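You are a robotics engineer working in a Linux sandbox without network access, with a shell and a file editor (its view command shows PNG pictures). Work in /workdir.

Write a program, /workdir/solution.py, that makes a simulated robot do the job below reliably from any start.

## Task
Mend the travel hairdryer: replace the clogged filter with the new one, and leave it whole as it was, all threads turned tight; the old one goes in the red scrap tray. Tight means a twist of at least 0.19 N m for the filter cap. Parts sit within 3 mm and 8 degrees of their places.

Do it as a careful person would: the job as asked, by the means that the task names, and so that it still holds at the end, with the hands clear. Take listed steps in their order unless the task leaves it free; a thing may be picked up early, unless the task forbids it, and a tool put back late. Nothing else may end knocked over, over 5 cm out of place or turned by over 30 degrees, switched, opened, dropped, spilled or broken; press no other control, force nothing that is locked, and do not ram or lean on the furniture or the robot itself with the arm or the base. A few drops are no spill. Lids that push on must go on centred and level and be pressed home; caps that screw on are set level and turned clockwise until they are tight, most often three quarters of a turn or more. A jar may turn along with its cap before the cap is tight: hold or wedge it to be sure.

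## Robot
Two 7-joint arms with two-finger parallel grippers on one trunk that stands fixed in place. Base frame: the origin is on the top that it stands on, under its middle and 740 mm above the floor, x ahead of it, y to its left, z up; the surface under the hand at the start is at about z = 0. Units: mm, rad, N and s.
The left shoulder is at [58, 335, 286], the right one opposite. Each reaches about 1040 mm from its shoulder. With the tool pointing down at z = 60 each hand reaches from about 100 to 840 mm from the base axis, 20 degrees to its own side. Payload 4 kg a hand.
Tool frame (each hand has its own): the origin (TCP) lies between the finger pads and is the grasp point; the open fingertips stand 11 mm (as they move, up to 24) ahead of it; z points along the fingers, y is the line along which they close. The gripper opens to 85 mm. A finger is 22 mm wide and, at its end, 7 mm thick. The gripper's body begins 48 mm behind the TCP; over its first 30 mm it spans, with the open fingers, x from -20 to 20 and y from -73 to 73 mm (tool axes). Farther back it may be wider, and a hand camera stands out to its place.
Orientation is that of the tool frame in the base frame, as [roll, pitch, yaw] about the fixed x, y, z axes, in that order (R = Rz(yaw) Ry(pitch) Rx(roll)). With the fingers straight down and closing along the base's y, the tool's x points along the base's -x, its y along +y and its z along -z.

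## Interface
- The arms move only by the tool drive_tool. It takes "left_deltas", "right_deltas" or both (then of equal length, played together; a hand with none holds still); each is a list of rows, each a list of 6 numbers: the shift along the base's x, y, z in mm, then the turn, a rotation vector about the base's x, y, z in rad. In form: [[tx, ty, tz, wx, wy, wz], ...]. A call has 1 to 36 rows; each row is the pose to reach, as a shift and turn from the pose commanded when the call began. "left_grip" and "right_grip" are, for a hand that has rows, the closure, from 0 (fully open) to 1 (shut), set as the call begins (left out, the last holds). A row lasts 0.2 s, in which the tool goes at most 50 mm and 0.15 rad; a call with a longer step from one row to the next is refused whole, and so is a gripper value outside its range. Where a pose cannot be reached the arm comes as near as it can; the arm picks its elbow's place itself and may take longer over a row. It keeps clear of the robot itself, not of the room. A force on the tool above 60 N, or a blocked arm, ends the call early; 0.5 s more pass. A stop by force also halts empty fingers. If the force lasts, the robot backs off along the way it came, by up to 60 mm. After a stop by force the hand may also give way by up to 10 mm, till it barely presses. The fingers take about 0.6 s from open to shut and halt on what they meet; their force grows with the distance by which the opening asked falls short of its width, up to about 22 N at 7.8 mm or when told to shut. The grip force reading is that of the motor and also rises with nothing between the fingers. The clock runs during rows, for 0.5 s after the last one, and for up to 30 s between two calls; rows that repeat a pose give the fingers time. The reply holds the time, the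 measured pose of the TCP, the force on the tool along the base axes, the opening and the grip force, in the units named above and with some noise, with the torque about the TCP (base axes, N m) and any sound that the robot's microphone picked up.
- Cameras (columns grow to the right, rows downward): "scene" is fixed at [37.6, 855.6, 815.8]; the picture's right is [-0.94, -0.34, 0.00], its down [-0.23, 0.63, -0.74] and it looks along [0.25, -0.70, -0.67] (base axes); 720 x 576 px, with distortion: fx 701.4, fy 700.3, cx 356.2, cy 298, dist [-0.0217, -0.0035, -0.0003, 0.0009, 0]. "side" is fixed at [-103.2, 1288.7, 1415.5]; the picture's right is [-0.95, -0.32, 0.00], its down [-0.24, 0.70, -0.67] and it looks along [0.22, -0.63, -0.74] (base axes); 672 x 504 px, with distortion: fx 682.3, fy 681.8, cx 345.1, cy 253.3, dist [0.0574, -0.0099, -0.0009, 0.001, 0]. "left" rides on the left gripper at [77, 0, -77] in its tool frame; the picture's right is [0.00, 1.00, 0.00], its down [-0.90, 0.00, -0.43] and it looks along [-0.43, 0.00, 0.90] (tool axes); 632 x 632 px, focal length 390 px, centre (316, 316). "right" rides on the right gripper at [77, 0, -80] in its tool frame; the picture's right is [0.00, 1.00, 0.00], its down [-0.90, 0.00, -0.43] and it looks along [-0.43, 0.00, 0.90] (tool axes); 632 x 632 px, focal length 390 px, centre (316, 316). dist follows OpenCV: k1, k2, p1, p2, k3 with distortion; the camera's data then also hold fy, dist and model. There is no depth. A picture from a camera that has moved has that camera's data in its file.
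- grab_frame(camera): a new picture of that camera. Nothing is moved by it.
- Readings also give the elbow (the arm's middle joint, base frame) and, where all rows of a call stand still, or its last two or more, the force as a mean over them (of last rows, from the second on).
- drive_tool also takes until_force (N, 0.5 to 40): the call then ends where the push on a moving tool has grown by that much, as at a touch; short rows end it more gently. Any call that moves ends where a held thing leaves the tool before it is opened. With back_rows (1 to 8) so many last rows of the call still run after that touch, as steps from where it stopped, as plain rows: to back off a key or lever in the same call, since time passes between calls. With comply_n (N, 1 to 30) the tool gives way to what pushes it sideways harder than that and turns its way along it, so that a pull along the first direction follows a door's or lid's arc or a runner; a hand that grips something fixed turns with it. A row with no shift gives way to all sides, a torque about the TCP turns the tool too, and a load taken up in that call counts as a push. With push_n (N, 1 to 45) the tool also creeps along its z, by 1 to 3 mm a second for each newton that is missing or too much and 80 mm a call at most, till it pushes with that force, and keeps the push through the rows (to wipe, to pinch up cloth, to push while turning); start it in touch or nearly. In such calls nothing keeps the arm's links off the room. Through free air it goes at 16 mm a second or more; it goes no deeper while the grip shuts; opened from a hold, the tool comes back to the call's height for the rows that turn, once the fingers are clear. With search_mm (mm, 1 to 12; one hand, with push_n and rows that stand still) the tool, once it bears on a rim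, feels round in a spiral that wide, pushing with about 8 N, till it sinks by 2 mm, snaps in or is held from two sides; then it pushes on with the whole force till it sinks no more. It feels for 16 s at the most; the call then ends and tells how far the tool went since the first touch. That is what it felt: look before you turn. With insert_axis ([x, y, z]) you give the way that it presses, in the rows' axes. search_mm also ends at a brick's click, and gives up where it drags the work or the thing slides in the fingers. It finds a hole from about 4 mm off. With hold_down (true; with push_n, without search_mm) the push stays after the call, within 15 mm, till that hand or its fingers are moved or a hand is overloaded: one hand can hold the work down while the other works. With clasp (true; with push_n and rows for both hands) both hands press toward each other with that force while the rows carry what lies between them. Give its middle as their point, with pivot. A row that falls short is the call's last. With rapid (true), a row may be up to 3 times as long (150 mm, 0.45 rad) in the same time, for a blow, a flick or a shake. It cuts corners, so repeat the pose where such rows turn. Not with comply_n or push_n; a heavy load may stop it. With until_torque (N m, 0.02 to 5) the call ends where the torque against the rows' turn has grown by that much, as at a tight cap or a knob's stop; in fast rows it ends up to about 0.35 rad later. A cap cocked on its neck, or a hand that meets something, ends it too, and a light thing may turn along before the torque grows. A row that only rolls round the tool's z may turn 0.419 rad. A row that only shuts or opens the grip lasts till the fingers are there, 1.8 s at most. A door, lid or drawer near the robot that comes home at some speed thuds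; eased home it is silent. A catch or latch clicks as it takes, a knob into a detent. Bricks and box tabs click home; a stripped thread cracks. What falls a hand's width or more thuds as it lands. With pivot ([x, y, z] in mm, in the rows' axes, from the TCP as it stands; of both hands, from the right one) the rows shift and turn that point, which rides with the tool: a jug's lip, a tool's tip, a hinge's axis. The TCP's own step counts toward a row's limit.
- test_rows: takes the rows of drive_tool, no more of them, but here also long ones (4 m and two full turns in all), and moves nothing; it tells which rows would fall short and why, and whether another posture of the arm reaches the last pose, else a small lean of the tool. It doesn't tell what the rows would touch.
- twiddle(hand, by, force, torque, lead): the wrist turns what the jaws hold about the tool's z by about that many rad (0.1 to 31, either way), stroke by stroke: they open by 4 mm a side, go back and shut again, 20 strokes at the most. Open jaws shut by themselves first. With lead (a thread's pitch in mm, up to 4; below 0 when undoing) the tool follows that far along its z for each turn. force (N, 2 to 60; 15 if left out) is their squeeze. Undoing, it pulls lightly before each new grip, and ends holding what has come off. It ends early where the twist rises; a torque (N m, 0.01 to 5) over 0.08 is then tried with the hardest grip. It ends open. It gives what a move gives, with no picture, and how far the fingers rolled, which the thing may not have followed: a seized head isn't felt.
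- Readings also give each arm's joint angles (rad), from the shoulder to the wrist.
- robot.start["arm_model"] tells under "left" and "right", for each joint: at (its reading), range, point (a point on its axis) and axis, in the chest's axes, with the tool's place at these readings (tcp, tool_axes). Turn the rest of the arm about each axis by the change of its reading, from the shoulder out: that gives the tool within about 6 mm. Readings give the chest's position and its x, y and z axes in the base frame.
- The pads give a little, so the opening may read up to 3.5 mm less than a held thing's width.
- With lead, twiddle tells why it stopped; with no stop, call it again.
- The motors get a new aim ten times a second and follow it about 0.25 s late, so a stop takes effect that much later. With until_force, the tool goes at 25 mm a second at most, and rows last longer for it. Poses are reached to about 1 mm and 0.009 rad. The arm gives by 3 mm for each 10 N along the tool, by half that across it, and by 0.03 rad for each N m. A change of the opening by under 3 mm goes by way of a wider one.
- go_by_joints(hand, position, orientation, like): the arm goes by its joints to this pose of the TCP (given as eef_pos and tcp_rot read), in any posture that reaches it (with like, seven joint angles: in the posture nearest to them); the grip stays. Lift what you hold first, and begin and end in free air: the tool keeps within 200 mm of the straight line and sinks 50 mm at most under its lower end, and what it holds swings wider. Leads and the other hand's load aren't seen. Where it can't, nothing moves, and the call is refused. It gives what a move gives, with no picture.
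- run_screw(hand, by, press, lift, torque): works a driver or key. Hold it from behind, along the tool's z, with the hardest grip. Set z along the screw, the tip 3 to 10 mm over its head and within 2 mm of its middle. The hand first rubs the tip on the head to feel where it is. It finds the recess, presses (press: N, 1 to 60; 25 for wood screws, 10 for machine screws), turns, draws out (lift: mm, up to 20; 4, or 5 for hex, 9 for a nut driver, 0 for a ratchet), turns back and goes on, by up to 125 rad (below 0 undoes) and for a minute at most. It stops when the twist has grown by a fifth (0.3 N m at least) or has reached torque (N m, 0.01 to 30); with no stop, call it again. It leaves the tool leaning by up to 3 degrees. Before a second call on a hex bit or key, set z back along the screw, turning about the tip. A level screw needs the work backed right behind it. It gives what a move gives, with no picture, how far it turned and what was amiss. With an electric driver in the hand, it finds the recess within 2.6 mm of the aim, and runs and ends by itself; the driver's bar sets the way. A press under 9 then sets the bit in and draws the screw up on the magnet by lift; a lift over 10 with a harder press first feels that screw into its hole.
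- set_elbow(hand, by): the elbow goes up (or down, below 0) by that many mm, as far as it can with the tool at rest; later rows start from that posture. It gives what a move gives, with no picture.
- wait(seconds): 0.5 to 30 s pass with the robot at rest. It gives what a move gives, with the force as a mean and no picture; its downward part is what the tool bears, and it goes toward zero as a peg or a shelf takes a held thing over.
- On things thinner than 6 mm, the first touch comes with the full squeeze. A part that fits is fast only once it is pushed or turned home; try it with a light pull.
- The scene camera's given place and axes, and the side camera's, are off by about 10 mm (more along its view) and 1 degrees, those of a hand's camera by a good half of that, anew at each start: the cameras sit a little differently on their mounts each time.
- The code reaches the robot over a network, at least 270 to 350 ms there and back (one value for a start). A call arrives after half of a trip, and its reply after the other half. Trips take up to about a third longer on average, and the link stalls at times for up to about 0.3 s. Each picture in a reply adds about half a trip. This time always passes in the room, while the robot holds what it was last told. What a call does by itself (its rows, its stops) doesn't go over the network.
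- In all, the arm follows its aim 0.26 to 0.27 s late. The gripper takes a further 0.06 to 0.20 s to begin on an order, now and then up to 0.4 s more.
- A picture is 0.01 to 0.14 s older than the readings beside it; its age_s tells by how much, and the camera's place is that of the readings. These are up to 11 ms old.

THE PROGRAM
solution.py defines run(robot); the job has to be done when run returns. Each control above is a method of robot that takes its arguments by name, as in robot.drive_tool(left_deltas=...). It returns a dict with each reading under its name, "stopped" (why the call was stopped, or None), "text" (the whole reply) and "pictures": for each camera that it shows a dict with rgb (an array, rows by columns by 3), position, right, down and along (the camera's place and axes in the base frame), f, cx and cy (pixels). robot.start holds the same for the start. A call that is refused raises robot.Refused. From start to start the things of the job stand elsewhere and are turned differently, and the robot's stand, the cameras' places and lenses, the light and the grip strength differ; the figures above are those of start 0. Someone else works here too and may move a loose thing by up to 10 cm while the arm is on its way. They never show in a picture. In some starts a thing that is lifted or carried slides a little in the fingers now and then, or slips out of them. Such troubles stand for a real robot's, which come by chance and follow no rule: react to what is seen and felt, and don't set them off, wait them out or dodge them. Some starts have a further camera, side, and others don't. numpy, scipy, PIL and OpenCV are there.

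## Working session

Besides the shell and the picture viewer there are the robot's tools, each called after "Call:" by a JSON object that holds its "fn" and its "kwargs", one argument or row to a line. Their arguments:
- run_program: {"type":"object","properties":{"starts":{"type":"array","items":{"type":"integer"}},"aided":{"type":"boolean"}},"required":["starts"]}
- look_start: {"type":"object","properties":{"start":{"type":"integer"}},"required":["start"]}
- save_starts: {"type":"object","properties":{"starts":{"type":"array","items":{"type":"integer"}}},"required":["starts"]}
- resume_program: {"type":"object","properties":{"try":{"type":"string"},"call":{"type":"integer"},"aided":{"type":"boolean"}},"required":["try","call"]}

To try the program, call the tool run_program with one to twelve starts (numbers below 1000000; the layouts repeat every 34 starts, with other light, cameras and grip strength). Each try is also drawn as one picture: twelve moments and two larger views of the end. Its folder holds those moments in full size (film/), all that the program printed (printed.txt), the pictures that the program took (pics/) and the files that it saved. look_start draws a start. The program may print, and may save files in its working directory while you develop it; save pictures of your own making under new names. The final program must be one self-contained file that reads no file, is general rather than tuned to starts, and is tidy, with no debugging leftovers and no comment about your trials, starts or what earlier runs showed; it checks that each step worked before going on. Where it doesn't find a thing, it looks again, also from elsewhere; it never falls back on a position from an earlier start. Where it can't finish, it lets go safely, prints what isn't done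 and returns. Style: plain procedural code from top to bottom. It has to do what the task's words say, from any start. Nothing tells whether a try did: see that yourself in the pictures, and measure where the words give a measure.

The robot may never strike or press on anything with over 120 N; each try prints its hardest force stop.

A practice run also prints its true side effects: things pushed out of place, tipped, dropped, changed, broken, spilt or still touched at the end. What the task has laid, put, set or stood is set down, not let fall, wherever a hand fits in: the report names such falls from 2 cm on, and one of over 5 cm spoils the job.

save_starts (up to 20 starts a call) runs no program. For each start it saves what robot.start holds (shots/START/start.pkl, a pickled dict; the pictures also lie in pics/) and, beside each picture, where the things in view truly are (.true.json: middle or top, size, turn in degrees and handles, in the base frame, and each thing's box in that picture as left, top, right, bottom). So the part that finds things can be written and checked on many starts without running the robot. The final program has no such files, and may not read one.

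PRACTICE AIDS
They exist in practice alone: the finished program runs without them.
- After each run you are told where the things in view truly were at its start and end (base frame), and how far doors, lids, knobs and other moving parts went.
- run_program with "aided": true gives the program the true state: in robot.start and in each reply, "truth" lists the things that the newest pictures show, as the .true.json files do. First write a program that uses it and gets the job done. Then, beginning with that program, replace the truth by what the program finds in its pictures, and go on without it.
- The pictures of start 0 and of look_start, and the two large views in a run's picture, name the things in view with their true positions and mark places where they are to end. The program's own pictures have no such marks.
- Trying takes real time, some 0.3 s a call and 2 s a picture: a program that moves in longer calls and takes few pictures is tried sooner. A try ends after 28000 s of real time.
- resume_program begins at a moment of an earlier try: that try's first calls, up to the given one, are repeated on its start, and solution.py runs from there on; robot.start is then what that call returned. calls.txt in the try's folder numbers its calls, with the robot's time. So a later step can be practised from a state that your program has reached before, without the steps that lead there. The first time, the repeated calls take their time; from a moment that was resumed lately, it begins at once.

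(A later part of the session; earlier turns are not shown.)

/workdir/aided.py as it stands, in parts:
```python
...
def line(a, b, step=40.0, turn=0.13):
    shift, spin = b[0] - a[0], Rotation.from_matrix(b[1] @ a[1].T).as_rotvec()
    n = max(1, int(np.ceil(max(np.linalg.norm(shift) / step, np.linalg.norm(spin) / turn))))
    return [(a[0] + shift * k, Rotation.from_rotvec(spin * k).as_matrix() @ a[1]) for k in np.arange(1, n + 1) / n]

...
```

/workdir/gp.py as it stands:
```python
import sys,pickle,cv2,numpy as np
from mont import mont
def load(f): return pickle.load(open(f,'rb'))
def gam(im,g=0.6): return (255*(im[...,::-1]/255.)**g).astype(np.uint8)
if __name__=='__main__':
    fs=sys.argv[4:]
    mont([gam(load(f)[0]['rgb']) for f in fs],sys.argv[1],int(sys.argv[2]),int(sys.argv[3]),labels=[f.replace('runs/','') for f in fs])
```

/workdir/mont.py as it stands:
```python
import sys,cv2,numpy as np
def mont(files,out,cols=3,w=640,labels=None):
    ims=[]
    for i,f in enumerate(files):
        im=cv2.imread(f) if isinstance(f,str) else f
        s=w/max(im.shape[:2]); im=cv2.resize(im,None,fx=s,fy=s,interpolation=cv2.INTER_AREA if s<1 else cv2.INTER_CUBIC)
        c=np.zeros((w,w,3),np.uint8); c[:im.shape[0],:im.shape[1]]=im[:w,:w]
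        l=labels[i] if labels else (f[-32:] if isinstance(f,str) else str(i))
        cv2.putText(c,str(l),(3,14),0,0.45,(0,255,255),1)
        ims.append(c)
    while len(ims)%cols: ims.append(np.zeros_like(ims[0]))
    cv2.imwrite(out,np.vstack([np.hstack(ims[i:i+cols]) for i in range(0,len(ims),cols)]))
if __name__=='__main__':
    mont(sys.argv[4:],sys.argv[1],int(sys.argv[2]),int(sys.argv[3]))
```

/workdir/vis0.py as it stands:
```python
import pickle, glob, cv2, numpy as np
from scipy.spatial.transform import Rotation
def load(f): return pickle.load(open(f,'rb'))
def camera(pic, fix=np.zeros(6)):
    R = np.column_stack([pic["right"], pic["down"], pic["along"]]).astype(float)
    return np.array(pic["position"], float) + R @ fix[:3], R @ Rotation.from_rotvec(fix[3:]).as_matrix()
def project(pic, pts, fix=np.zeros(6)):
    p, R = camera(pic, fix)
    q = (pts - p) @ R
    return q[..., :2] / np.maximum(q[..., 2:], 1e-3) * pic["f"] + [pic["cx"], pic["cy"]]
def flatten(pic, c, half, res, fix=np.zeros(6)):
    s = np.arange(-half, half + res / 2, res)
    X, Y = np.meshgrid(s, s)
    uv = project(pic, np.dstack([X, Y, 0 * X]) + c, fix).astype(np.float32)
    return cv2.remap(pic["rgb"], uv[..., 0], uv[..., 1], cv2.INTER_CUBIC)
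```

View /workdir/my/a3.png

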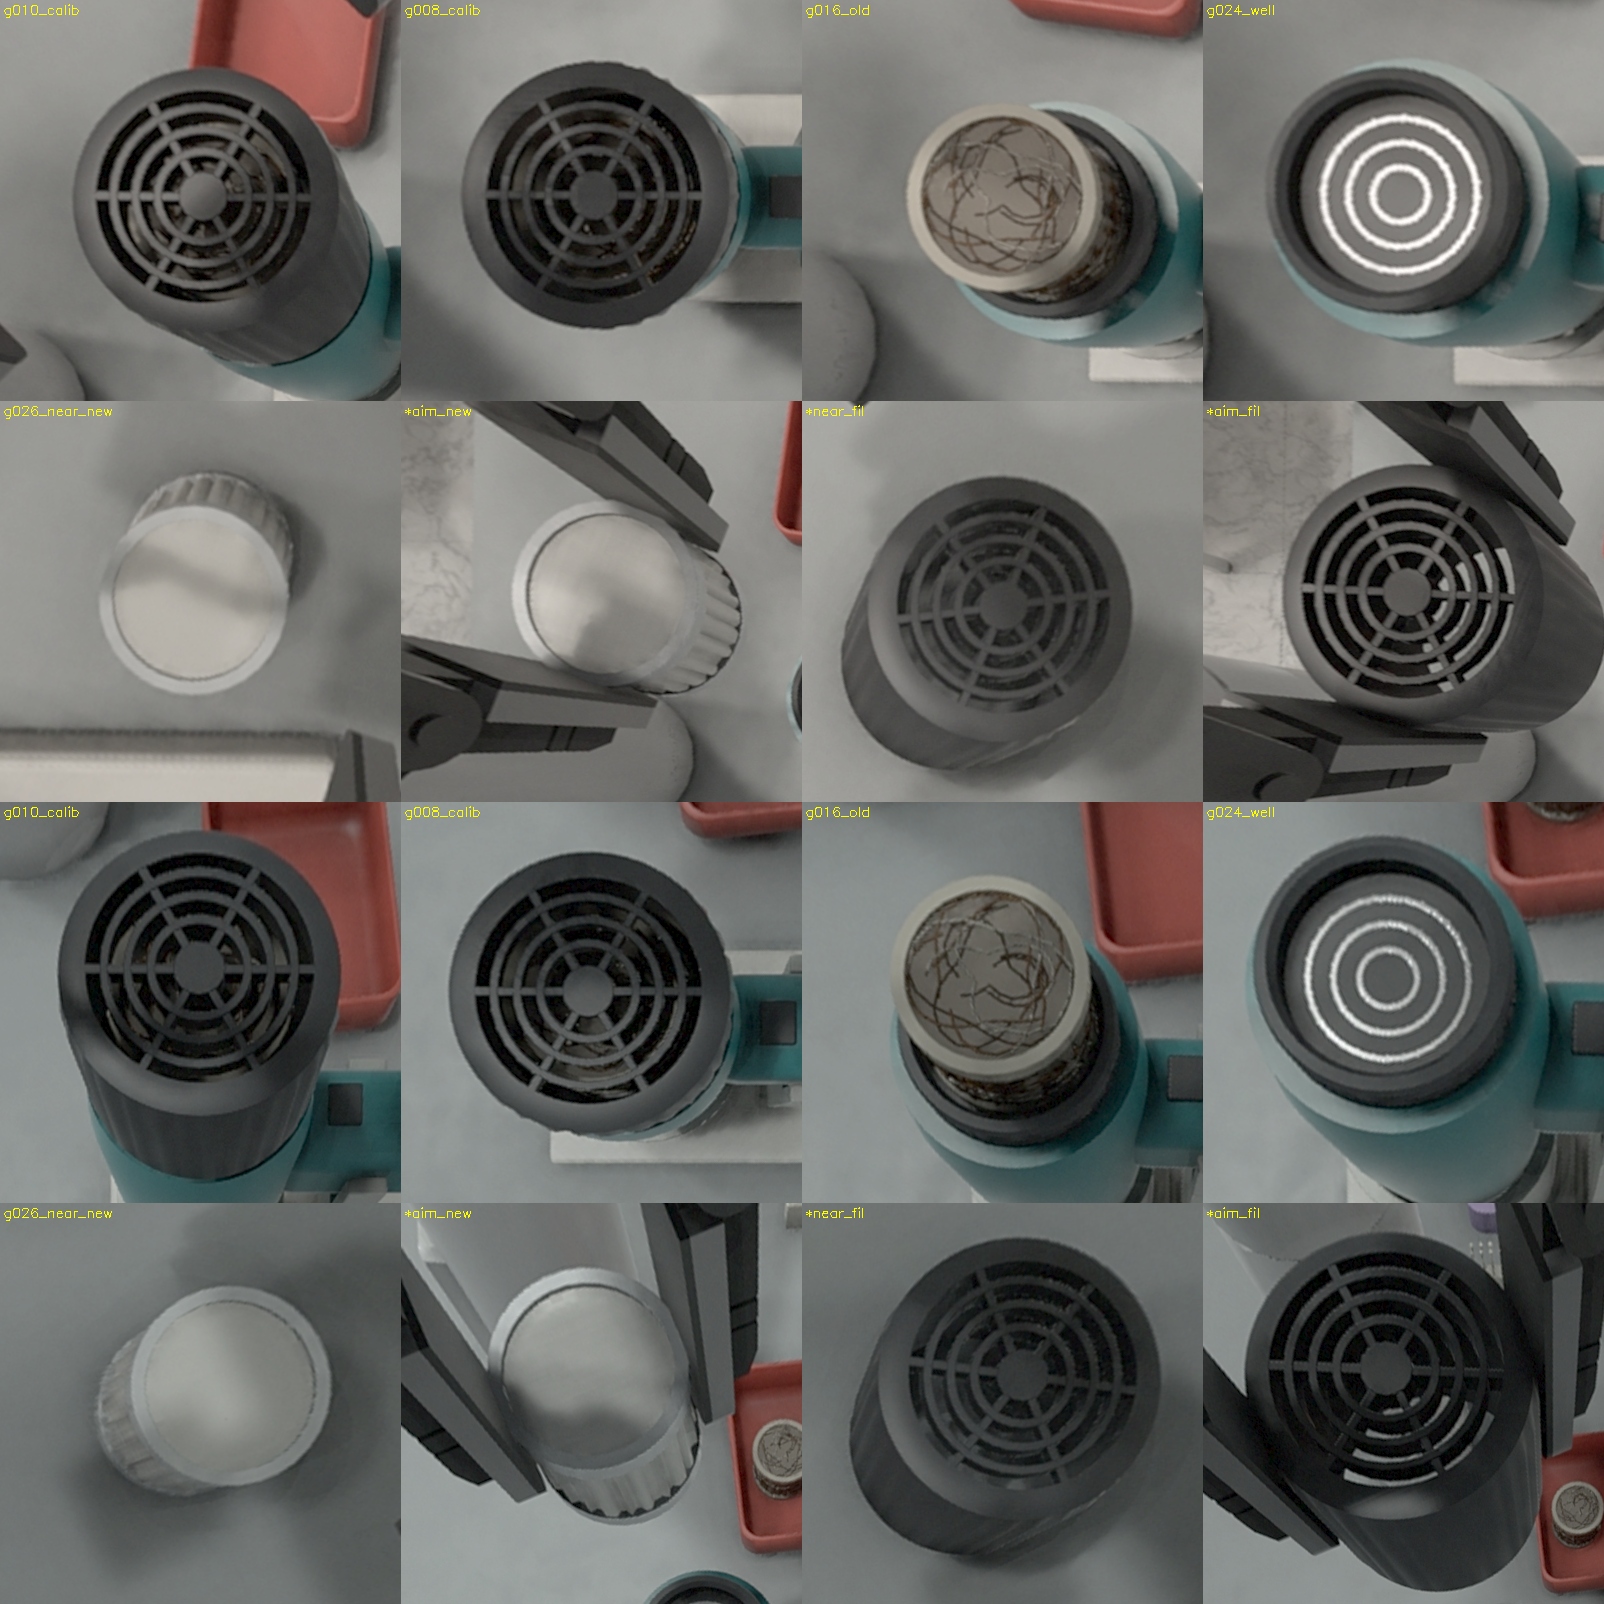

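```bash
cd /workdir; cat >> vis0.py <<'EOF'
def ring_scores(flat, radii, res, floor=1.5, soft=0.3):
    img = cv2.GaussianBlur(np.sqrt(flat.astype(np.float32) * 255), (0, 0), 1.0)
    gx, gy = (cv2.Sobel(img, -1, *d) / 8 for d in ((1, 0), (0, 1)))
    a, b, power = (gx * gx - gy * gy).mean(2), (2 * gx * gy).mean(2), (gx * gx + gy * gy).mean(2)
    norm = cv2.GaussianBlur(power, (0, 0), 4) + floor ** 2
    n = int((max(radii) + 3 * soft) / res) + 1
    X, Y = np.meshgrid(*[np.arange(-n, n + 1) * res] * 2)
    r, th = np.hypot(X, Y), np.arctan2(Y, X)
    w = sum(np.exp(-0.5 * ((r - k) / max(soft, 0.6 * res)) ** 2) for k in radii)
    w /= w.sum()
    return sum(cv2.filter2D(f / norm, -1, (w * t(2 * th)).astype(np.float32), borderType=cv2.BORDER_CONSTANT) for f, t in ((a, np.cos), (b, np.sin)))
def peak(S, res, reach):
    n = len(S) // 2; k = int(reach / res)
    sub = S[n - k:n + k + 1, n - k:n + k + 1]
    i, j = np.array(np.unravel_index(sub.argmax(), sub.shape)) + n - k
    par = lambda l, m, r: 0.5 * (l - r) / min(l - 2 * m + r, -1e-9)
    return np.array([j - n + np.clip(par(*S[i, j - 1:j + 2]), -1, 1), i - n + np.clip(par(*S[i - 1:i + 2, j]), -1, 1)]) * res, S[i, j]
def find(pic, radii, c, reach=10, fix=np.zeros(6), res=0.25):
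    flat = flatten(pic, c, np.ceil(max(radii) + reach + 3), res, fix)
    d, s = peak(ring_scores(flat, radii, res), res, reach)
    return c + np.r_[d, 0], s
EOF
cat > e1.py <<'EOF'
from vis0 import *
from scipy.optimize import least_squares
import os
np.set_printoptions(precision=2,suppress=True,linewidth=200)
CAPR=[4.8,8.2,9.8,12.7,14.3,17.2,18.8,21.7]; FIL=[16.2,19]; WELL=[5,6.2,10,11.2,15,16.2]
def items(run):
    out=[]
    for f in sorted(glob.glob(run+'/g*.pkl')):
        pic,info=load(f); T=info['truth']; tag=info['tag']
        def add(kind,name,dz,R):
            if name in T: out.append(dict(f=f,cam=info['cam'],tag=tag,kind=kind,c=np.array(T[name]['centre'])+[0,0,dz],R=R,pic=pic,pose=info['pose']))
        if tag in('calib','held_cap','left_fil','far_fil','near_fil','grip_fil','aim_fil','closed','in_fil'): add('cap','filter cap',15.5,CAPR)
        if tag in('old','grip_old','held_old','left_clo'): add('old','clogged filter',11,FIL)
        if tag in('far_new','near_new','grip_new','aim_new','seated','left_new','aim_fil'): add('new','new filter',11,FIL)
    return out
if __name__=='__main__':
  fixes={}
  prof={k:[] for k in('cap','old','new')}
  for run in sorted(glob.glob('runs/00[89]_start*')):
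    its=items(run); cam=its[0]['cam']; its=[i for i in its if i['cam']==cam]
    fix=np.zeros(6)
    for it in range(3):
        for i in its:
            p,i['s']=find(i['pic'],i['R'],i['c'],12 if it==0 else 4,fix); i['uv']=project(i['pic'],p,fix); i['e']=p-i['c']
        def res(x): return np.concatenate([(project(i['pic'],i['c'],x)-i['uv'])*np.linalg.norm(i['c']-i['pic']['position'])/390 for i in its])
        fix=least_squares(res,fix,loss='soft_l1',f_scale=0.5,x_scale=[1,1,1,.005,.005,.005]).x
    fixes[run]=(cam,fix)
    e=np.array([i['e'][:2] for i in its])
    print(run,cam,fix[:3],np.degrees(fix[3:]),'med',np.median(np.linalg.norm(e,axis=1)).round(2),[(i['tag'],i['e'][:2].round(1).tolist(),round(float(i['s']),2)) for i in its if np.linalg.norm(i['e'])>1.5])
    for i in its:
        if i['tag'].startswith('far'): continue
        fl=flatten(i['pic'],i['c']+i['e'],30,0.1,fix).astype(np.float32).mean(2)
        pol=cv2.warpPolar(np.sqrt(fl*255),(300,360),(300,300),300,cv2.INTER_LINEAR)
        prof[i['kind']].append(np.abs(np.gradient(cv2.blur(pol,(1,9)),axis=1)).mean(0))
  pickle.dump(fixes,open('my/fixes.pkl','wb'))
  for k,v in prof.items():
    m=np.mean(v,0); pk=[(j/10,round(float(m[j]),2)) for j in range(10,295) if m[j]==m[j-4:j+5].max() and m[j]>0.25*m.max()]
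    print(k,pk)
EOF
time python3 e1.py
```

```text
runs/008_start0 right [-3.42  0.86 -0.85] [-0.59 -0.42  0.39] med 0.32 []
runs/008_start1 right [ 1.98 -0.02  3.47] [ 0.65 -0.87  0.24] med 0.71 []
runs/008_start17 left [3.24 0.44 5.45] [-0.11 -0.16  0.3 ] med 1.09 [('calib', [-1.0, 1.2], 0.83), ('held_cap', [0.1, 1.7], 0.73), ('old', [-2.0, 2.6], 0.91), ('old', [0.7, 2.4], 0.94), ('grip_new', [-1.5, 2.0], 0.13), ('near_new', [2.2, -0.6], 1.14), ('grip_new', [1.0, -1.4], 0.94), ('left_new', [-2.5, -2.5], 0.99), ('grip_new', [-3.0, -0.9], 0.68), ('aim_fil', [-1.3, -0.8], 0.75), ('aim_fil', [1.5, 0.6], 0.76)]
runs/009_start0 right [-2.02 -1.45 -2.4 ] [-1.39 -0.95  0.99] med 0.71 [('held_cap', [0.2, 1.5], 1.0)]
runs/009_start11 right [-2.52  0.91 -0.59] [ 0.63 -0.34  0.5 ] med 0.39 []
runs/009_start15 left [-6.74 -3.11 -6.34] [-0.17  0.11 -0.23] med 0.75 []
runs/009_start2 right [-2.72 -2.05 -3.01] [-0.57  0.64  0.05] med 0.57 [('left_clo', [-1.5, -0.0], 1.72)]
runs/009_start20 right [-2.59 -0.38  8.36] [-0.2   1.   -0.82] med 0.54 [('held_cap', [-0.6, -1.4], 1.23), ('left_fil', [-1.4, 0.5], 1.02), ('grip_new', [-1.7, 0.2], 1.08), ('near_fil', [-1.6, 0.5], 1.1), ('grip_fil', [-1.9, 1.2], 1.13)]
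runs/009_start22 right [ 6.24 -1.57  0.21] [-0.29 -0.09  0.66] med 0.38 []
runs/009_start23 left [ 1.1   3.02 -3.62] [ 0.44 -0.12  0.49] med 0.53 []
runs/009_start26 left [ 1.76 -0.53 -2.9 ] [-0.4   0.02 -0.01] med 0.61 [('grip_new', [-0.7, 1.4], 0.87)]
runs/009_start3 left [ 0.37 -8.19  1.38] [-0.39 -0.04  0.27] med 0.62 [('grip_fil', [-0.1, 1.7], 0.81)]
runs/009_start4 right [-4.33  5.7   9.46] [-0.02  0.52 -0.99] med 0.61 []
runs/009_start6 left [-0.54 -3.07  4.53] [ 0.61  0.34 -0.42] med 0.85 [('held_cap', [2.0, -0.2], 1.14), ('grip_new', [1.2, -1.3], 1.14), ('seated', [1.2, -1.3], 1.44)]
runs/009_start9 right [-3.83  4.21  0.37] [-0.54 -0.    0.44] med 0.37 []
cap [(4.9, 5.64), (8.4, 6.4), (10.0, 6.06), (12.9, 6.46), (14.5, 5.88), (17.4, 6.22), (19.1, 6.97), (21.7, 7.02), (26.9, 2.76)]
old [(9.6, 3.23), (10.9, 2.73), (16.3, 8.72), (19.2, 4.6)]
new [(16.4, 3.97), (19.2, 6.44)]
real	1m9.124s
user	0m58.513s
sys	0m3.745s
```

```bash
cd /workdir; cat > e2.py <<'EOF'
from e1 import *
import e1
e1.CAPR[:]=[4.9,8.35,10,12.85,14.5,17.35,19.05,21.7]; e1.FIL[:]=[16.3,19.15]
fixes=load('my/fixes.pkl')
acc={}
for run in sorted(glob.glob('runs/009_start*')):
    cam,fix=fixes[run]
    for i in items(run):
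        if i['cam']!=cam: continue
        zs=np.arange(-6,6.1,1.5) if i['tag'][:3]!='far' else [0]
        rs=[find(i['pic'],i['R'],i['c']+(i['pic']['position']-i['c'])*dz/(i['pic']['position'][2]-i['c'][2]),3,fix) for dz in zs]
        s=np.array([r[1] for r in rs]); k=int(np.clip(s.argmax(),1,len(s)-2)) if len(s)>1 else 0
        dz=zs[k]+1.5*0.5*(s[k-1]-s[k+1])/min(s[k-1]-2*s[k]+s[k+1],-1e-6) if len(s)>1 else 0
        e=rs[len(zs)//2][0]-i['c']; R=i['pose'][1]
        acc.setdefault((i['kind'],i['tag']),[]).append([*(R.T@e)[:2],np.clip(dz,-7,7),s.max()])
for k,v in sorted(acc.items()):
    v=np.array(v); print(k,len(v),'mean',v.mean(0),'sd',v.std(0),'minscore',v[:,3].min().round(2))
EOF
time python3 e2.py
```

```text
('cap', 'aim_fil') 10 mean [-0.1   0.17  0.12  1.17] sd [0.74 0.32 0.84 0.09] minscore 1.04
('cap', 'calib') 60 mean [ 0.03 -0.02  0.48  1.3 ] sd [0.45 0.43 1.09 0.08] minscore 1.04
('cap', 'closed') 20 mean [0.02 0.12 0.46 1.1 ] sd [0.38 0.3  0.81 0.07] minscore 1.0
('cap', 'far_fil') 10 mean [-0.07 -0.26  0.    0.89] sd [0.43 0.26 0.   0.12] minscore 0.72
('cap', 'grip_fil') 10 mean [-0.01 -0.42  0.17  1.09] sd [0.68 0.56 0.74 0.05] minscore 0.99
('cap', 'held_cap') 12 mean [-0.17 -0.18  0.42  1.1 ] sd [0.5  0.74 0.92 0.08] minscore 0.95
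('cap', 'in_fil') 10 mean [ 0.39 -0.01 -0.22  1.21] sd [0.53 0.44 0.73 0.1 ] minscore 1.05
('cap', 'left_fil') 12 mean [ 0.19 -0.23  0.32  1.13] sd [0.51 0.36 1.01 0.12] minscore 0.96
('cap', 'near_fil') 10 mean [ 0.02 -0.22  0.32  1.14] sd [0.58 0.4  0.72 0.07] minscore 1.03
('new', 'aim_fil') 10 mean [0.09 0.09 1.33 1.28] sd [0.2  0.25 0.86 0.17] minscore 0.99
('new', 'aim_new') 10 mean [-0.03  0.06 -0.25  1.15] sd [0.39 0.41 1.01 0.11] minscore 0.99
('new', 'far_new') 15 mean [-0.03  0.2   0.    1.17] sd [0.41 0.34 0.   0.16] minscore 0.92
('new', 'grip_new') 14 mean [ 0.15 -0.    0.39  1.08] sd [0.73 0.69 0.68 0.14] minscore 0.8
('new', 'left_new') 13 mean [-0.18 -0.14  0.96  1.56] sd [0.29 0.57 0.88 0.13] minscore 1.34
('new', 'near_new') 15 mean [0.   0.1  0.71 1.48] sd [0.46 0.43 0.79 0.21] minscore 1.03
('new', 'seated') 20 mean [-0.2  -0.05  0.71  1.54] sd [0.45 0.4  0.82 0.11] minscore 1.29
('old', 'grip_old') 12 mean [-0.3   0.16  0.51  1.42] sd [0.66 0.34 1.22 0.07] minscore 1.33
('old', 'held_old') 12 mean [0.09 0.15 0.32 1.38] sd [0.52 0.32 1.3  0.09] minscore 1.25
('old', 'left_clo') 12 mean [ 0.37 -0.12  0.83  1.98] sd [0.67 0.56 1.26 0.12] minscore 1.74
('old', 'old') 24 mean [-0.05  0.04  0.73  1.74] sd [0.39 0.39 1.19 0.12] minscore 1.52
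real	1m21.506s
user	1m9.366s
sys	0m12.065s
```

```bash
cd /workdir; python3 - <<'EOF'
import json,glob,numpy as np
for s in range(34):
    T={}
    for f in glob.glob(f'shots/{s}/pics/*.true.json'):
        d=json.load(open(f)); 
        for t in (d if isinstance(d,list) else d.get('things',d.get('truth',[]))): T[t['name']]=t
    g=lambda n,k='centre':[int(v) for v in T[n][k][:2]] if n in T else None
    L=T.get('dryer leaflet')
    print(s,'cap',g('filter cap'),'new',g('new filter'),'tray',g('scrap tray','top'),T.get('scrap tray',{}).get('yaw'),'leaf',L and (g('dryer leaflet'),[int(v) for v in L['size']],L['yaw']))
EOF
python3 gp.py my/a4.png 2 760 runs/009_start6/g025* runs/009_start2/g005*
```

```text
0 cap [203, 303] new [302, 376] tray [225, 138] -98.0 leaf ([566, 179], [420, 193, 265], -95.0)
1 cap [203, 303] new [165, 219] tray [175, 101] -87.0 leaf ([508, 188], [420, 193, 265], -88.0)
2 cap [253, 303] new [347, 215] tray [218, 134] -82.0 leaf ([633, 189], [420, 193, 265], -90.0)
3 cap [153, 553] new [39, 584] tray [207, 389] -149.0 leaf None
4 cap [203, 303] new [328, 190] tray [153, 185] -99.0 leaf ([525, 192], [420, 193, 265], -91.0)
5 cap [153, 553] new [64, 586] tray [204, 422] -159.0 leaf None
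6 cap [153, 553] new [330, 428] tray [200, 403] -96.0 leaf None
7 cap [203, 303] new [334, 229] tray [178, 127] -79.0 leaf ([582, 189], [420, 193, 265], -90.0)
8 cap [203, 303] new [333, 185] tray [210, 138] -104.0 leaf ([575, 174], [420, 193, 265], -88.0)
9 cap [203, 303] new [301, 376] tray [230, 184] 113.0 leaf ([569, 181], [420, 193, 265], -87.0)
10 cap [203, 303] new [316, 215] tray [178, 188] -69.0 leaf ([573, 178], [420, 193, 265], -91.0)
11 cap [203, 303] new [271, 221] tray [121, 165] -10.0 leaf ([557, 189], [420, 193, 265], -90.0)
12 cap [203, 303] new [272, 171] tray [141, 190] -109.0 leaf ([568, 190], [420, 193, 265], -90.0)
13 cap [203, 303] new [304, 165] tray [182, 152] -97.0 leaf ([520, 175], [420, 193, 265], -91.0)
14 cap [203, 303] new [367, 209] tray [166, 163] -105.0 leaf ([563, 188], [420, 193, 265], -92.0)
15 cap [153, 553] new [275, 433] tray [31, 498] 79.0 leaf None
16 cap [203, 303] new [285, 189] tray [129, 184] -55.0 leaf ([562, 180], [420, 193, 265], -91.0)
17 cap [153, 553] new [212, 383] tray [42, 504] 180.0 leaf None
18 cap [203, 303] new [349, 202] tray [217, 187] 180.0 leaf ([582, 171], [420, 193, 265], -90.0)
19 cap [153, 553] new [348, 477] tray [205, 365] -73.0 leaf None
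20 cap [253, 303] new [210, 178] tray [359, 189] -35.0 leaf ([601, 191], [420, 193, 265], -90.0)
21 cap [203, 303] new [337, 218] tray [175, 127] -57.0 leaf ([573, 177], [420, 193, 265], -93.0)
22 cap [203, 303] new [199, 65] tray [196, 178] -14.0 leaf ([581, 183], [420, 193, 265], -90.0)
23 cap [153, 553] new [202, 625] tray [181, 353] 91.0 leaf None
24 cap [203, 303] new [381, 192] tray [193, 179] -59.0 leaf ([558, 184], [420, 193, 265], -94.0)
25 cap [203, 303] new [366, 216] tray [121, 186] -90.0 leaf ([535, 178], [420, 193, 265], -88.0)
26 cap [153, 553] new [153, 629] tray [189, 419] -71.0 leaf None
27 cap [253, 303] new [350, 178] tray [240, 153] -99.0 leaf ([601, 184], [420, 193, 265], -89.0)
28 cap [203, 303] new [351, 190] tray [203, 124] 52.0 leaf ([555, 181], [420, 193, 265], -90.0)
29 cap [203, 303] new [373, 196] tray [183, 104] 171.0 leaf ([576, 188], [420, 193, 265], -89.0)
30 cap [153, 553] new [96, 631] tray [237, 428] -104.0 leaf None
31 cap [203, 303] new [308, 142] tray [198, 172] -103.0 leaf ([581, 183], [420, 193, 265], -90.0)
32 cap [203, 303] new [385, 156] tray [163, 158] -78.0 leaf ([577, 187], [420, 193, 265], -90.0)
33 cap [203, 303] new [295, 201] tray [158, 112] 22.0 leaf ([541, 187], [420, 193, 265], -94.0)
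```

View /workdir/my/a4.png

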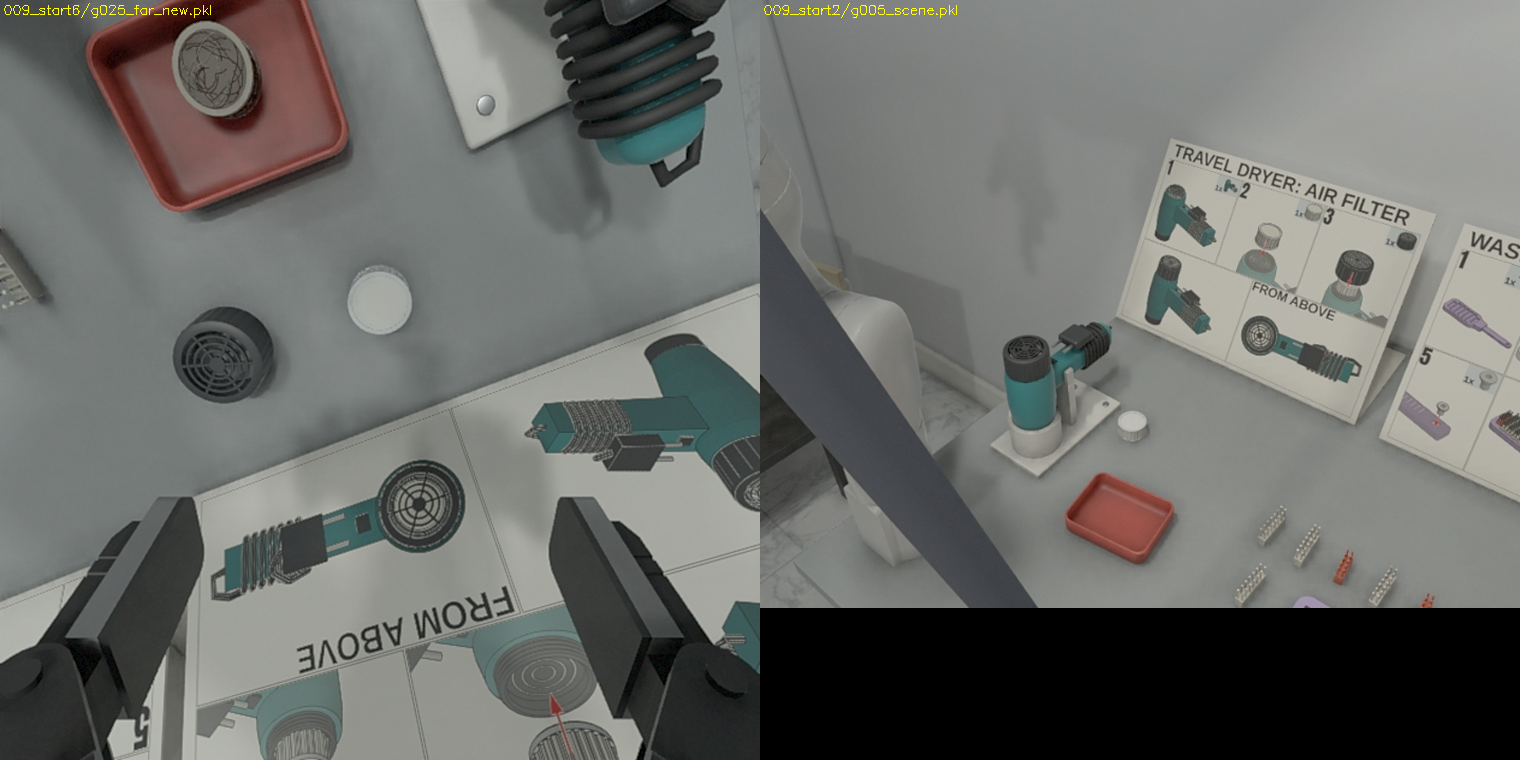

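```bash
cd /workdir; cat > vis.py <<'EOF'
from types import SimpleNamespace
import cv2
import numpy as np
from scipy.ndimage import map_coordinates
from scipy.optimize import least_squares, minimize
from scipy.spatial.transform import Rotation

HANDS = ("left", "right")
CAP = SimpleNamespace(name="filter cap", radius=28.5, height=31.5, seat=135.0, rings=(4.9, 8.35, 10.0, 12.85, 14.5, 17.35, 19.05, 21.7))
NEW = SimpleNamespace(name="new filter", radius=19.0, height=22.0, seat=138.0, rings=(16.3, 19.1))
OLD = SimpleNamespace(name="clogged filter", radius=19.0, height=22.0, seat=138.0, rings=(16.3, 19.1))
WELL = SimpleNamespace(name="well", radius=19.0, height=0.0, seat=138.0, rings=(5.0, 6.2, 10.0, 11.2, 15.0, 16.2))
job = SimpleNamespace()

def unit(a):
    return np.array([np.cos(a), np.sin(a)])

def as_shot(pic, hand):
    axes = np.column_stack([pic["right"], pic["down"], pic["along"]])
    return SimpleNamespace(hand=hand, rgb=pic["rgb"], eye=np.array(pic["position"], float), axes=axes, f=pic["f"], centre=np.array([pic["cx"], pic["cy"]]))

def camera(shot, mount=None):
    mount = job.mount[shot.hand] if mount is None else mount
    return shot.eye + shot.axes @ mount[:3], shot.axes @ Rotation.from_rotvec(mount[3:]).as_matrix()

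def flatten(shot, middle, half, res):
    eye, axes = camera(shot)
    n = int(half / res)
    corner = middle - [n * res, n * res, 0]
    lens = np.array([[shot.f, 0, shot.centre[0]], [0, shot.f, shot.centre[1]], [0, 0, 1]])
    warp = lens @ axes.T @ np.column_stack([[res, 0, 0], [0, res, 0], corner - eye])
    return cv2.warpPerspective(shot.rgb, warp, (2 * n + 1, 2 * n + 1), flags=cv2.INTER_CUBIC | cv2.WARP_INVERSE_MAP).astype(np.float32)

def edge_field(flat):
    smooth = cv2.GaussianBlur(np.sqrt(flat * 255), (0, 0), 1.0)
    slope = (cv2.Sobel(smooth, -1, 1, 0) + 1j * cv2.Sobel(smooth, -1, 0, 1)) / 8
    power = cv2.GaussianBlur((abs(slope) ** 2).mean(2), (0, 0), 4)
    return (slope ** 2).mean(2) / (power + 1.5 ** 2)

def ring_map(field, radii):
    n = int(max(radii)) + 4
    z = np.arange(-n, n + 1) + 1j * np.arange(-n, n + 1)[:, None]
    weight = sum(np.exp(-0.5 * (abs(z) - r) ** 2) for r in radii)
    kernel = weight / weight.sum() * np.exp(2j * np.angle(z))
    return sum(cv2.filter2D(np.float32(f), -1, k, borderType=cv2.BORDER_CONSTANT) for f, k in ((field.real, kernel.real), (field.imag, kernel.imag)))

def measure(shot, part, guess, reach=8.0, rise=4.0):
    eye, _ = camera(shot)
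    ray = guess - eye
    res = 0.9 * np.linalg.norm(ray) / shot.f
    flat = flatten(shot, guess, reach + 1.3 * part.radius + 6 * res, res)
    field, radii, n, k = edge_field(flat), np.array(part.rings) / res, len(flat) // 2, int(reach / res) + 1
    starts = []
    for scale in 1 + np.arange(-rise, rise + 0.1, 2.0) / -ray[2]:
        scores = ring_map(field, radii * scale)[n - k:n + k + 1, n - k:n + k + 1]
        row, col = np.unravel_index(scores.argmax(), scores.shape)
        starts.append((scores.max(), [col - k, row - k, scale * radii[-1], scale * radii[-1]]))
    circle = np.concatenate([r / radii[-1] * np.exp(2j * np.pi * np.arange(m) / m) for r, m in zip(radii, (np.array(part.rings) * 8).astype(int))])
    heading = np.exp(1j * np.arctan2(ray[1], ray[0]))
    normals = np.conj(circle * heading / abs(circle)) ** 2
    smooth = cv2.GaussianBlur(field.real, (0, 0), 0.7) + 1j * cv2.GaussianBlur(field.imag, (0, 0), 0.7)

    def misfit(v):
        z = complex(n + v[0], n + v[1]) + heading * (v[2] * circle.real + 1j * v[3] * circle.imag)
        return -(map_coordinates(smooth, [z.imag, z.real], order=1) * normals).real.mean()

    v = np.array(max(starts)[1])
    fit = minimize(misfit, v, method="Nelder-Mead", options=dict(initial_simplex=np.vstack([v, v + 0.7 * np.eye(4)]), xatol=0.02, fatol=1e-3))
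    x, y, along, across = fit.x
    top = guess + [x * res, y * res, 0]
    z = (np.arange(len(flat)) - n - x + 1j * (np.arange(len(flat))[:, None] - n - y))
    r = abs(z) * radii[-1] / across * res
    face, rim = np.median(flat[r < 14], axis=0), np.median(flat[abs(r - 17.7) < 0.5 + res / 2], axis=0)
    slant = np.linalg.norm((top - eye)[:2]) / -ray[2]
    return SimpleNamespace(shot=shot, top=top, free=eye + (top - eye) * radii[-1] / across, free2=eye + (top - eye) * radii[-1] * 2 / (across + along), score=-fit.fun, oval=along / across - 1,
                           tilt=(along / across - 1) / max(slant, 0.3), face=face, rim=rim, table=np.median(shot.rgb[:370:4, ::4], axis=(0, 1)))

def candidates(shot, part, z, count=3):
    eye, axes = camera(shot)
    ray = axes @ [0, -0.15, 1]
    middle = eye + ray * (z - eye[2]) / ray[2]
    res = (eye[2] - z) / shot.f
    flat = flatten(shot, middle, 420 * res, res)
    scores, n, found = ring_map(edge_field(flat), np.array(part.rings) / res), len(flat) // 2, []
    for _ in range(count):
        row, col = np.unravel_index(scores.argmax(), scores.shape)
        found.append(measure(shot, part, middle + [(col - n) * res, (row - n) * res, 0], reach=3.0, rise=0))
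        cv2.circle(scores, (int(col), int(row)), int(part.radius / res), 0, -1)
    return found

def calibrate(groups):
    """groups: lists of sightings of the same unmoved thing at a known height."""
    data = []
    for i, group in enumerate(groups):
        for s in group:
            eye, axes = camera(s.shot)
            data.append((i, s.shot, axes.T @ (s.free2 - eye), s.top[2]))

    def errors(v):
        mounts = dict(zip(HANDS, v[:12].reshape(2, 6) * SPREAD))
        out = [v[:12]]
        for i, shot, seen, z in data:
            eye, axes = camera(shot, mounts[shot.hand])
            due = axes.T @ (np.r_[v[12 + 2 * i:14 + 2 * i], z] - eye)
            d = np.linalg.norm(due)
            out.append((due / d - seen / np.linalg.norm(seen)) * d / (0.2 + 0.001 * d))
            out.append([(d - np.linalg.norm(seen)) / (0.3 + (d / 130) ** 2)])
        return np.concatenate(out)

    v = np.concatenate([np.zeros(12)] + [g[-1].top[:2] for g in groups])
    fit = least_squares(errors, v, loss="soft_l1", f_scale=2.0)
    job.mount = dict(zip(HANDS, fit.x[:12].reshape(2, 6) * SPREAD))
    return fit.x[12:].reshape(-1, 2), errors(fit.x)

SPREAD = np.array([4, 4, 4, 0.01, 0.01, 0.01])
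EOF
cat > e3.py <<'EOF'
from vis import *
import pickle,glob,sys
np.set_printoptions(precision=2,suppress=True,linewidth=200)
load=lambda f: pickle.load(open(f,'rb'))
rows={}
for run in sorted(glob.glob('runs/009_start*')):
    job.mount={h:np.zeros(6) for h in HANDS}
    fs=sorted(glob.glob(run+'/g*survey.pkl'))
    T={}
    for f in fs+glob.glob(run+'/g005*'): T.update(load(f)[1]['truth'])
    for part,z in ((CAP,166.5),(NEW,22.)):
        c=np.array(T[part.name]['centre'][:2]); line=[]; false=[]
        for f in fs:
            pic,info=load(f); shot=as_shot(pic,'left')
            for s in candidates(shot,part,z):
                e=np.linalg.norm(s.top[:2]-c)
                if e<16: line.append(f"{f[-12]}:{s.score:.2f}/{s.free2[2]-z:.0f}/{s.oval:.2f}/{s.face.mean()/s.table.mean():.2f}")
                else: false.append((round(s.score,2),s.top[:2].round().tolist(),round(s.free2[2]-z),round(s.oval,2),round(float(s.face.mean()/s.table.mean()),2)))
        print(run[9:],part.name[:3],*line,'| F',*[str(x).replace('np.float64','') for x in sorted(false)[::-1][:2]])
EOF
time python3 e3.py
```

```text
start0 fil 1:0.71/-3/0.07/0.30 2:0.93/-16/-0.01/0.37 | F ((0.92), [301.0, 443.0], -147, (0.03), 1.57) ((0.81), [221.0, 481.0], -224, (0.33), 1.66)
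start0 new 2:1.91/-7/0.01/1.68 3:1.94/-8/-0.00/1.57 | F ((1.56), [294.0, 391.0], -5, (0.04), 1.65) ((1.46), [488.0, 339.0], 50, (0.72), 0.46)
start11 fil 1:0.74/15/-0.01/0.26 2:0.91/15/-0.01/0.33 3:0.74/16/-0.01/0.31 | F ((0.66), [233.0, 400.0], -77, (0.91), 1.47) ((0.64), [314.0, 250.0], -7, (0.04), 1.68)
start11 new 1:1.86/25/0.01/1.46 2:1.87/27/0.02/1.68 | F ((1.46), [499.0, 323.0], 30, (0.61), 0.43) ((1.31), [492.0, 328.0], -34, (-0.22), 0.33)
start15 fil 2:0.71/-0/0.00/0.41 3:0.96/-3/0.00/0.51 4:0.82/-2/-0.01/0.21 | F ((0.78), [397.0, 438.0], -12, (0.64), 0.62) ((0.66), [312.0, 395.0], -19, (0.05), 1.58)
start15 new 1:2.06/13/0.01/1.60 2:1.93/5/0.01/1.58 3:1.88/5/-0.02/1.49 4:1.92/12/0.00/0.94 | F ((1.56), [414.0, 576.0], -90, (-0.12), 0.26) ((1.45), [408.0, 571.0], -264, (-0.61), 0.41)
start2 fil 1:0.81/9/-0.01/0.35 2:0.94/9/0.00/0.38 3:0.82/9/-0.02/0.39 4:0.48/24/0.07/0.31 | F ((0.62), [367.0, 247.0], -14, (0.02), 1.76) ((0.59), [332.0, 172.0], -17, (-0.0), 1.5)
start2 new 1:1.83/16/-0.01/1.51 2:1.90/16/-0.00/1.76 | F ((1.29), [-72.0, -35.0], -51, (-0.3), 0.24) ((1.22), [262.0, 94.0], -140, (-0.03), 0.36)
start20 fil 1:0.67/8/-0.01/0.36 2:0.87/7/0.01/0.40 3:0.46/8/-0.02/0.38 | F ((1.08), [160.0, 332.0], -139, (0.03), 1.76) ((0.63), [272.0, 229.0], -5, (0.07), 1.75)
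start20 new 1:1.81/26/0.01/1.73 2:1.84/28/0.02/1.75 4:2.04/38/0.02/1.76 | F ((1.18), [45.0, 625.0], -141, (0.03), 0.21) ((1.17), [-57.0, -25.0], -43, (-0.29), 0.26)
start22 fil 1:0.54/-1/-0.01/0.28 2:0.72/-3/-0.01/0.40 3:0.62/74/0.13/0.30 | F ((1.17), [154.0, 260.0], -145, (0.04), 1.77) ((0.63), [231.0, 73.0], -14, (0.02), 1.8)
start22 new 1:1.84/18/0.02/1.82 2:1.94/25/0.03/1.86 4:2.14/29/0.05/1.77 | F ((1.41), [503.0, 323.0], -29, (0.53), 0.45) ((1.35), [507.0, 320.0], -4, (0.56), 0.5)
start23 fil 2:0.70/-1/0.02/0.37 3:0.95/-3/0.00/0.50 4:0.87/-1/-0.00/0.29 | F ((0.65), [232.0, 606.0], -24, (0.01), 1.69) ((0.64), [321.0, 469.0], -16, (0.08), 0.42)
start23 new 3:1.90/2/0.01/1.71 4:1.74/2/-0.02/1.29 | F ((1.5), [411.0, 570.0], -16, (0.1), 0.32) ((1.34), [440.0, 436.0], -58, (0.21), 0.39)
start26 fil 2:0.68/0/0.01/0.37 3:0.94/-2/0.00/0.52 4:0.87/0/-0.01/0.25 | F ((0.65), [121.0, 641.0], -20, (-0.02), 1.6) ((0.64), [304.0, 467.0], -37, (0.18), 0.46)
start26 new 3:1.90/7/0.02/1.75 4:1.87/8/-0.01/1.62 | F ((1.28), [418.0, 437.0], -50, (0.15), 0.49) ((1.22), [408.0, 383.0], 13, (-0.07), 0.41)
start3 fil 2:0.72/89/-0.01/0.32 3:0.86/5/-0.00/0.55 4:0.70/6/-0.01/0.22 | F ((1.13), [119.0, 435.0], -140, (0.03), 1.77) ((0.87), [147.0, 506.0], -160, (0.15), 1.76)
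start3 new 1:2.10/34/0.02/1.77 2:1.62/14/0.14/1.76 3:1.80/25/0.03/1.68 4:1.79/19/0.01/1.68 | F ((1.1), [141.0, 155.0], -28, (0.07), 0.98) ((1.08), [440.0, 389.0], 29, (-0.09), 0.58)
start4 fil 1:0.68/9/-0.01/0.26 2:0.89/9/-0.01/0.36 3:0.82/11/0.01/0.31 4:0.69/96/-0.03/0.27 | F ((0.83), [445.0, 197.0], -21, (0.83), 0.85) ((0.76), [422.0, 140.0], 8, (-0.08), 0.56)
start4 new 1:1.81/20/0.01/1.46 2:1.85/21/-0.00/1.72 3:1.77/34/0.02/1.79 | F ((1.33), [442.0, 332.0], -257, (-0.64), 0.32) ((1.25), [-75.0, -23.0], -52, (-0.29), 0.22)
start6 fil 2:0.65/9/0.01/0.37 3:0.96/5/0.00/0.53 4:0.81/7/-0.01/0.25 | F ((0.73), [409.0, 443.0], -23, (0.21), 0.56) ((0.67), [343.0, 469.0], -38, (0.3), 0.6)
start6 new 1:2.05/24/0.01/1.63 2:1.88/16/0.00/1.53 3:1.85/17/-0.02/1.45 4:1.92/29/0.01/0.93 | F ((1.07), [455.0, 422.0], -10, (0.13), 0.53) ((1.06), [144.0, 150.0], -31, (0.1), 1.06)
start9 fil 1:0.79/1/-0.02/0.28 2:0.93/0/-0.01/0.38 3:0.78/1/-0.02/0.35 4:0.65/39/-0.06/0.30 | F ((0.71), [334.0, 360.0], -16, (-0.02), 1.68) ((0.63), [226.0, 468.0], -19, (0.01), 1.76)
start9 new 2:1.92/9/0.00/1.70 3:1.90/12/-0.00/1.60 4:1.92/17/0.00/1.77 | F ((1.25), [525.0, 118.0], 49, (0.43), 0.64) ((1.24), [504.0, 243.0], -79, (0.23), 0.42)
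real	0m23.802s
user	0m22.854s
sys	0m1.765s
```

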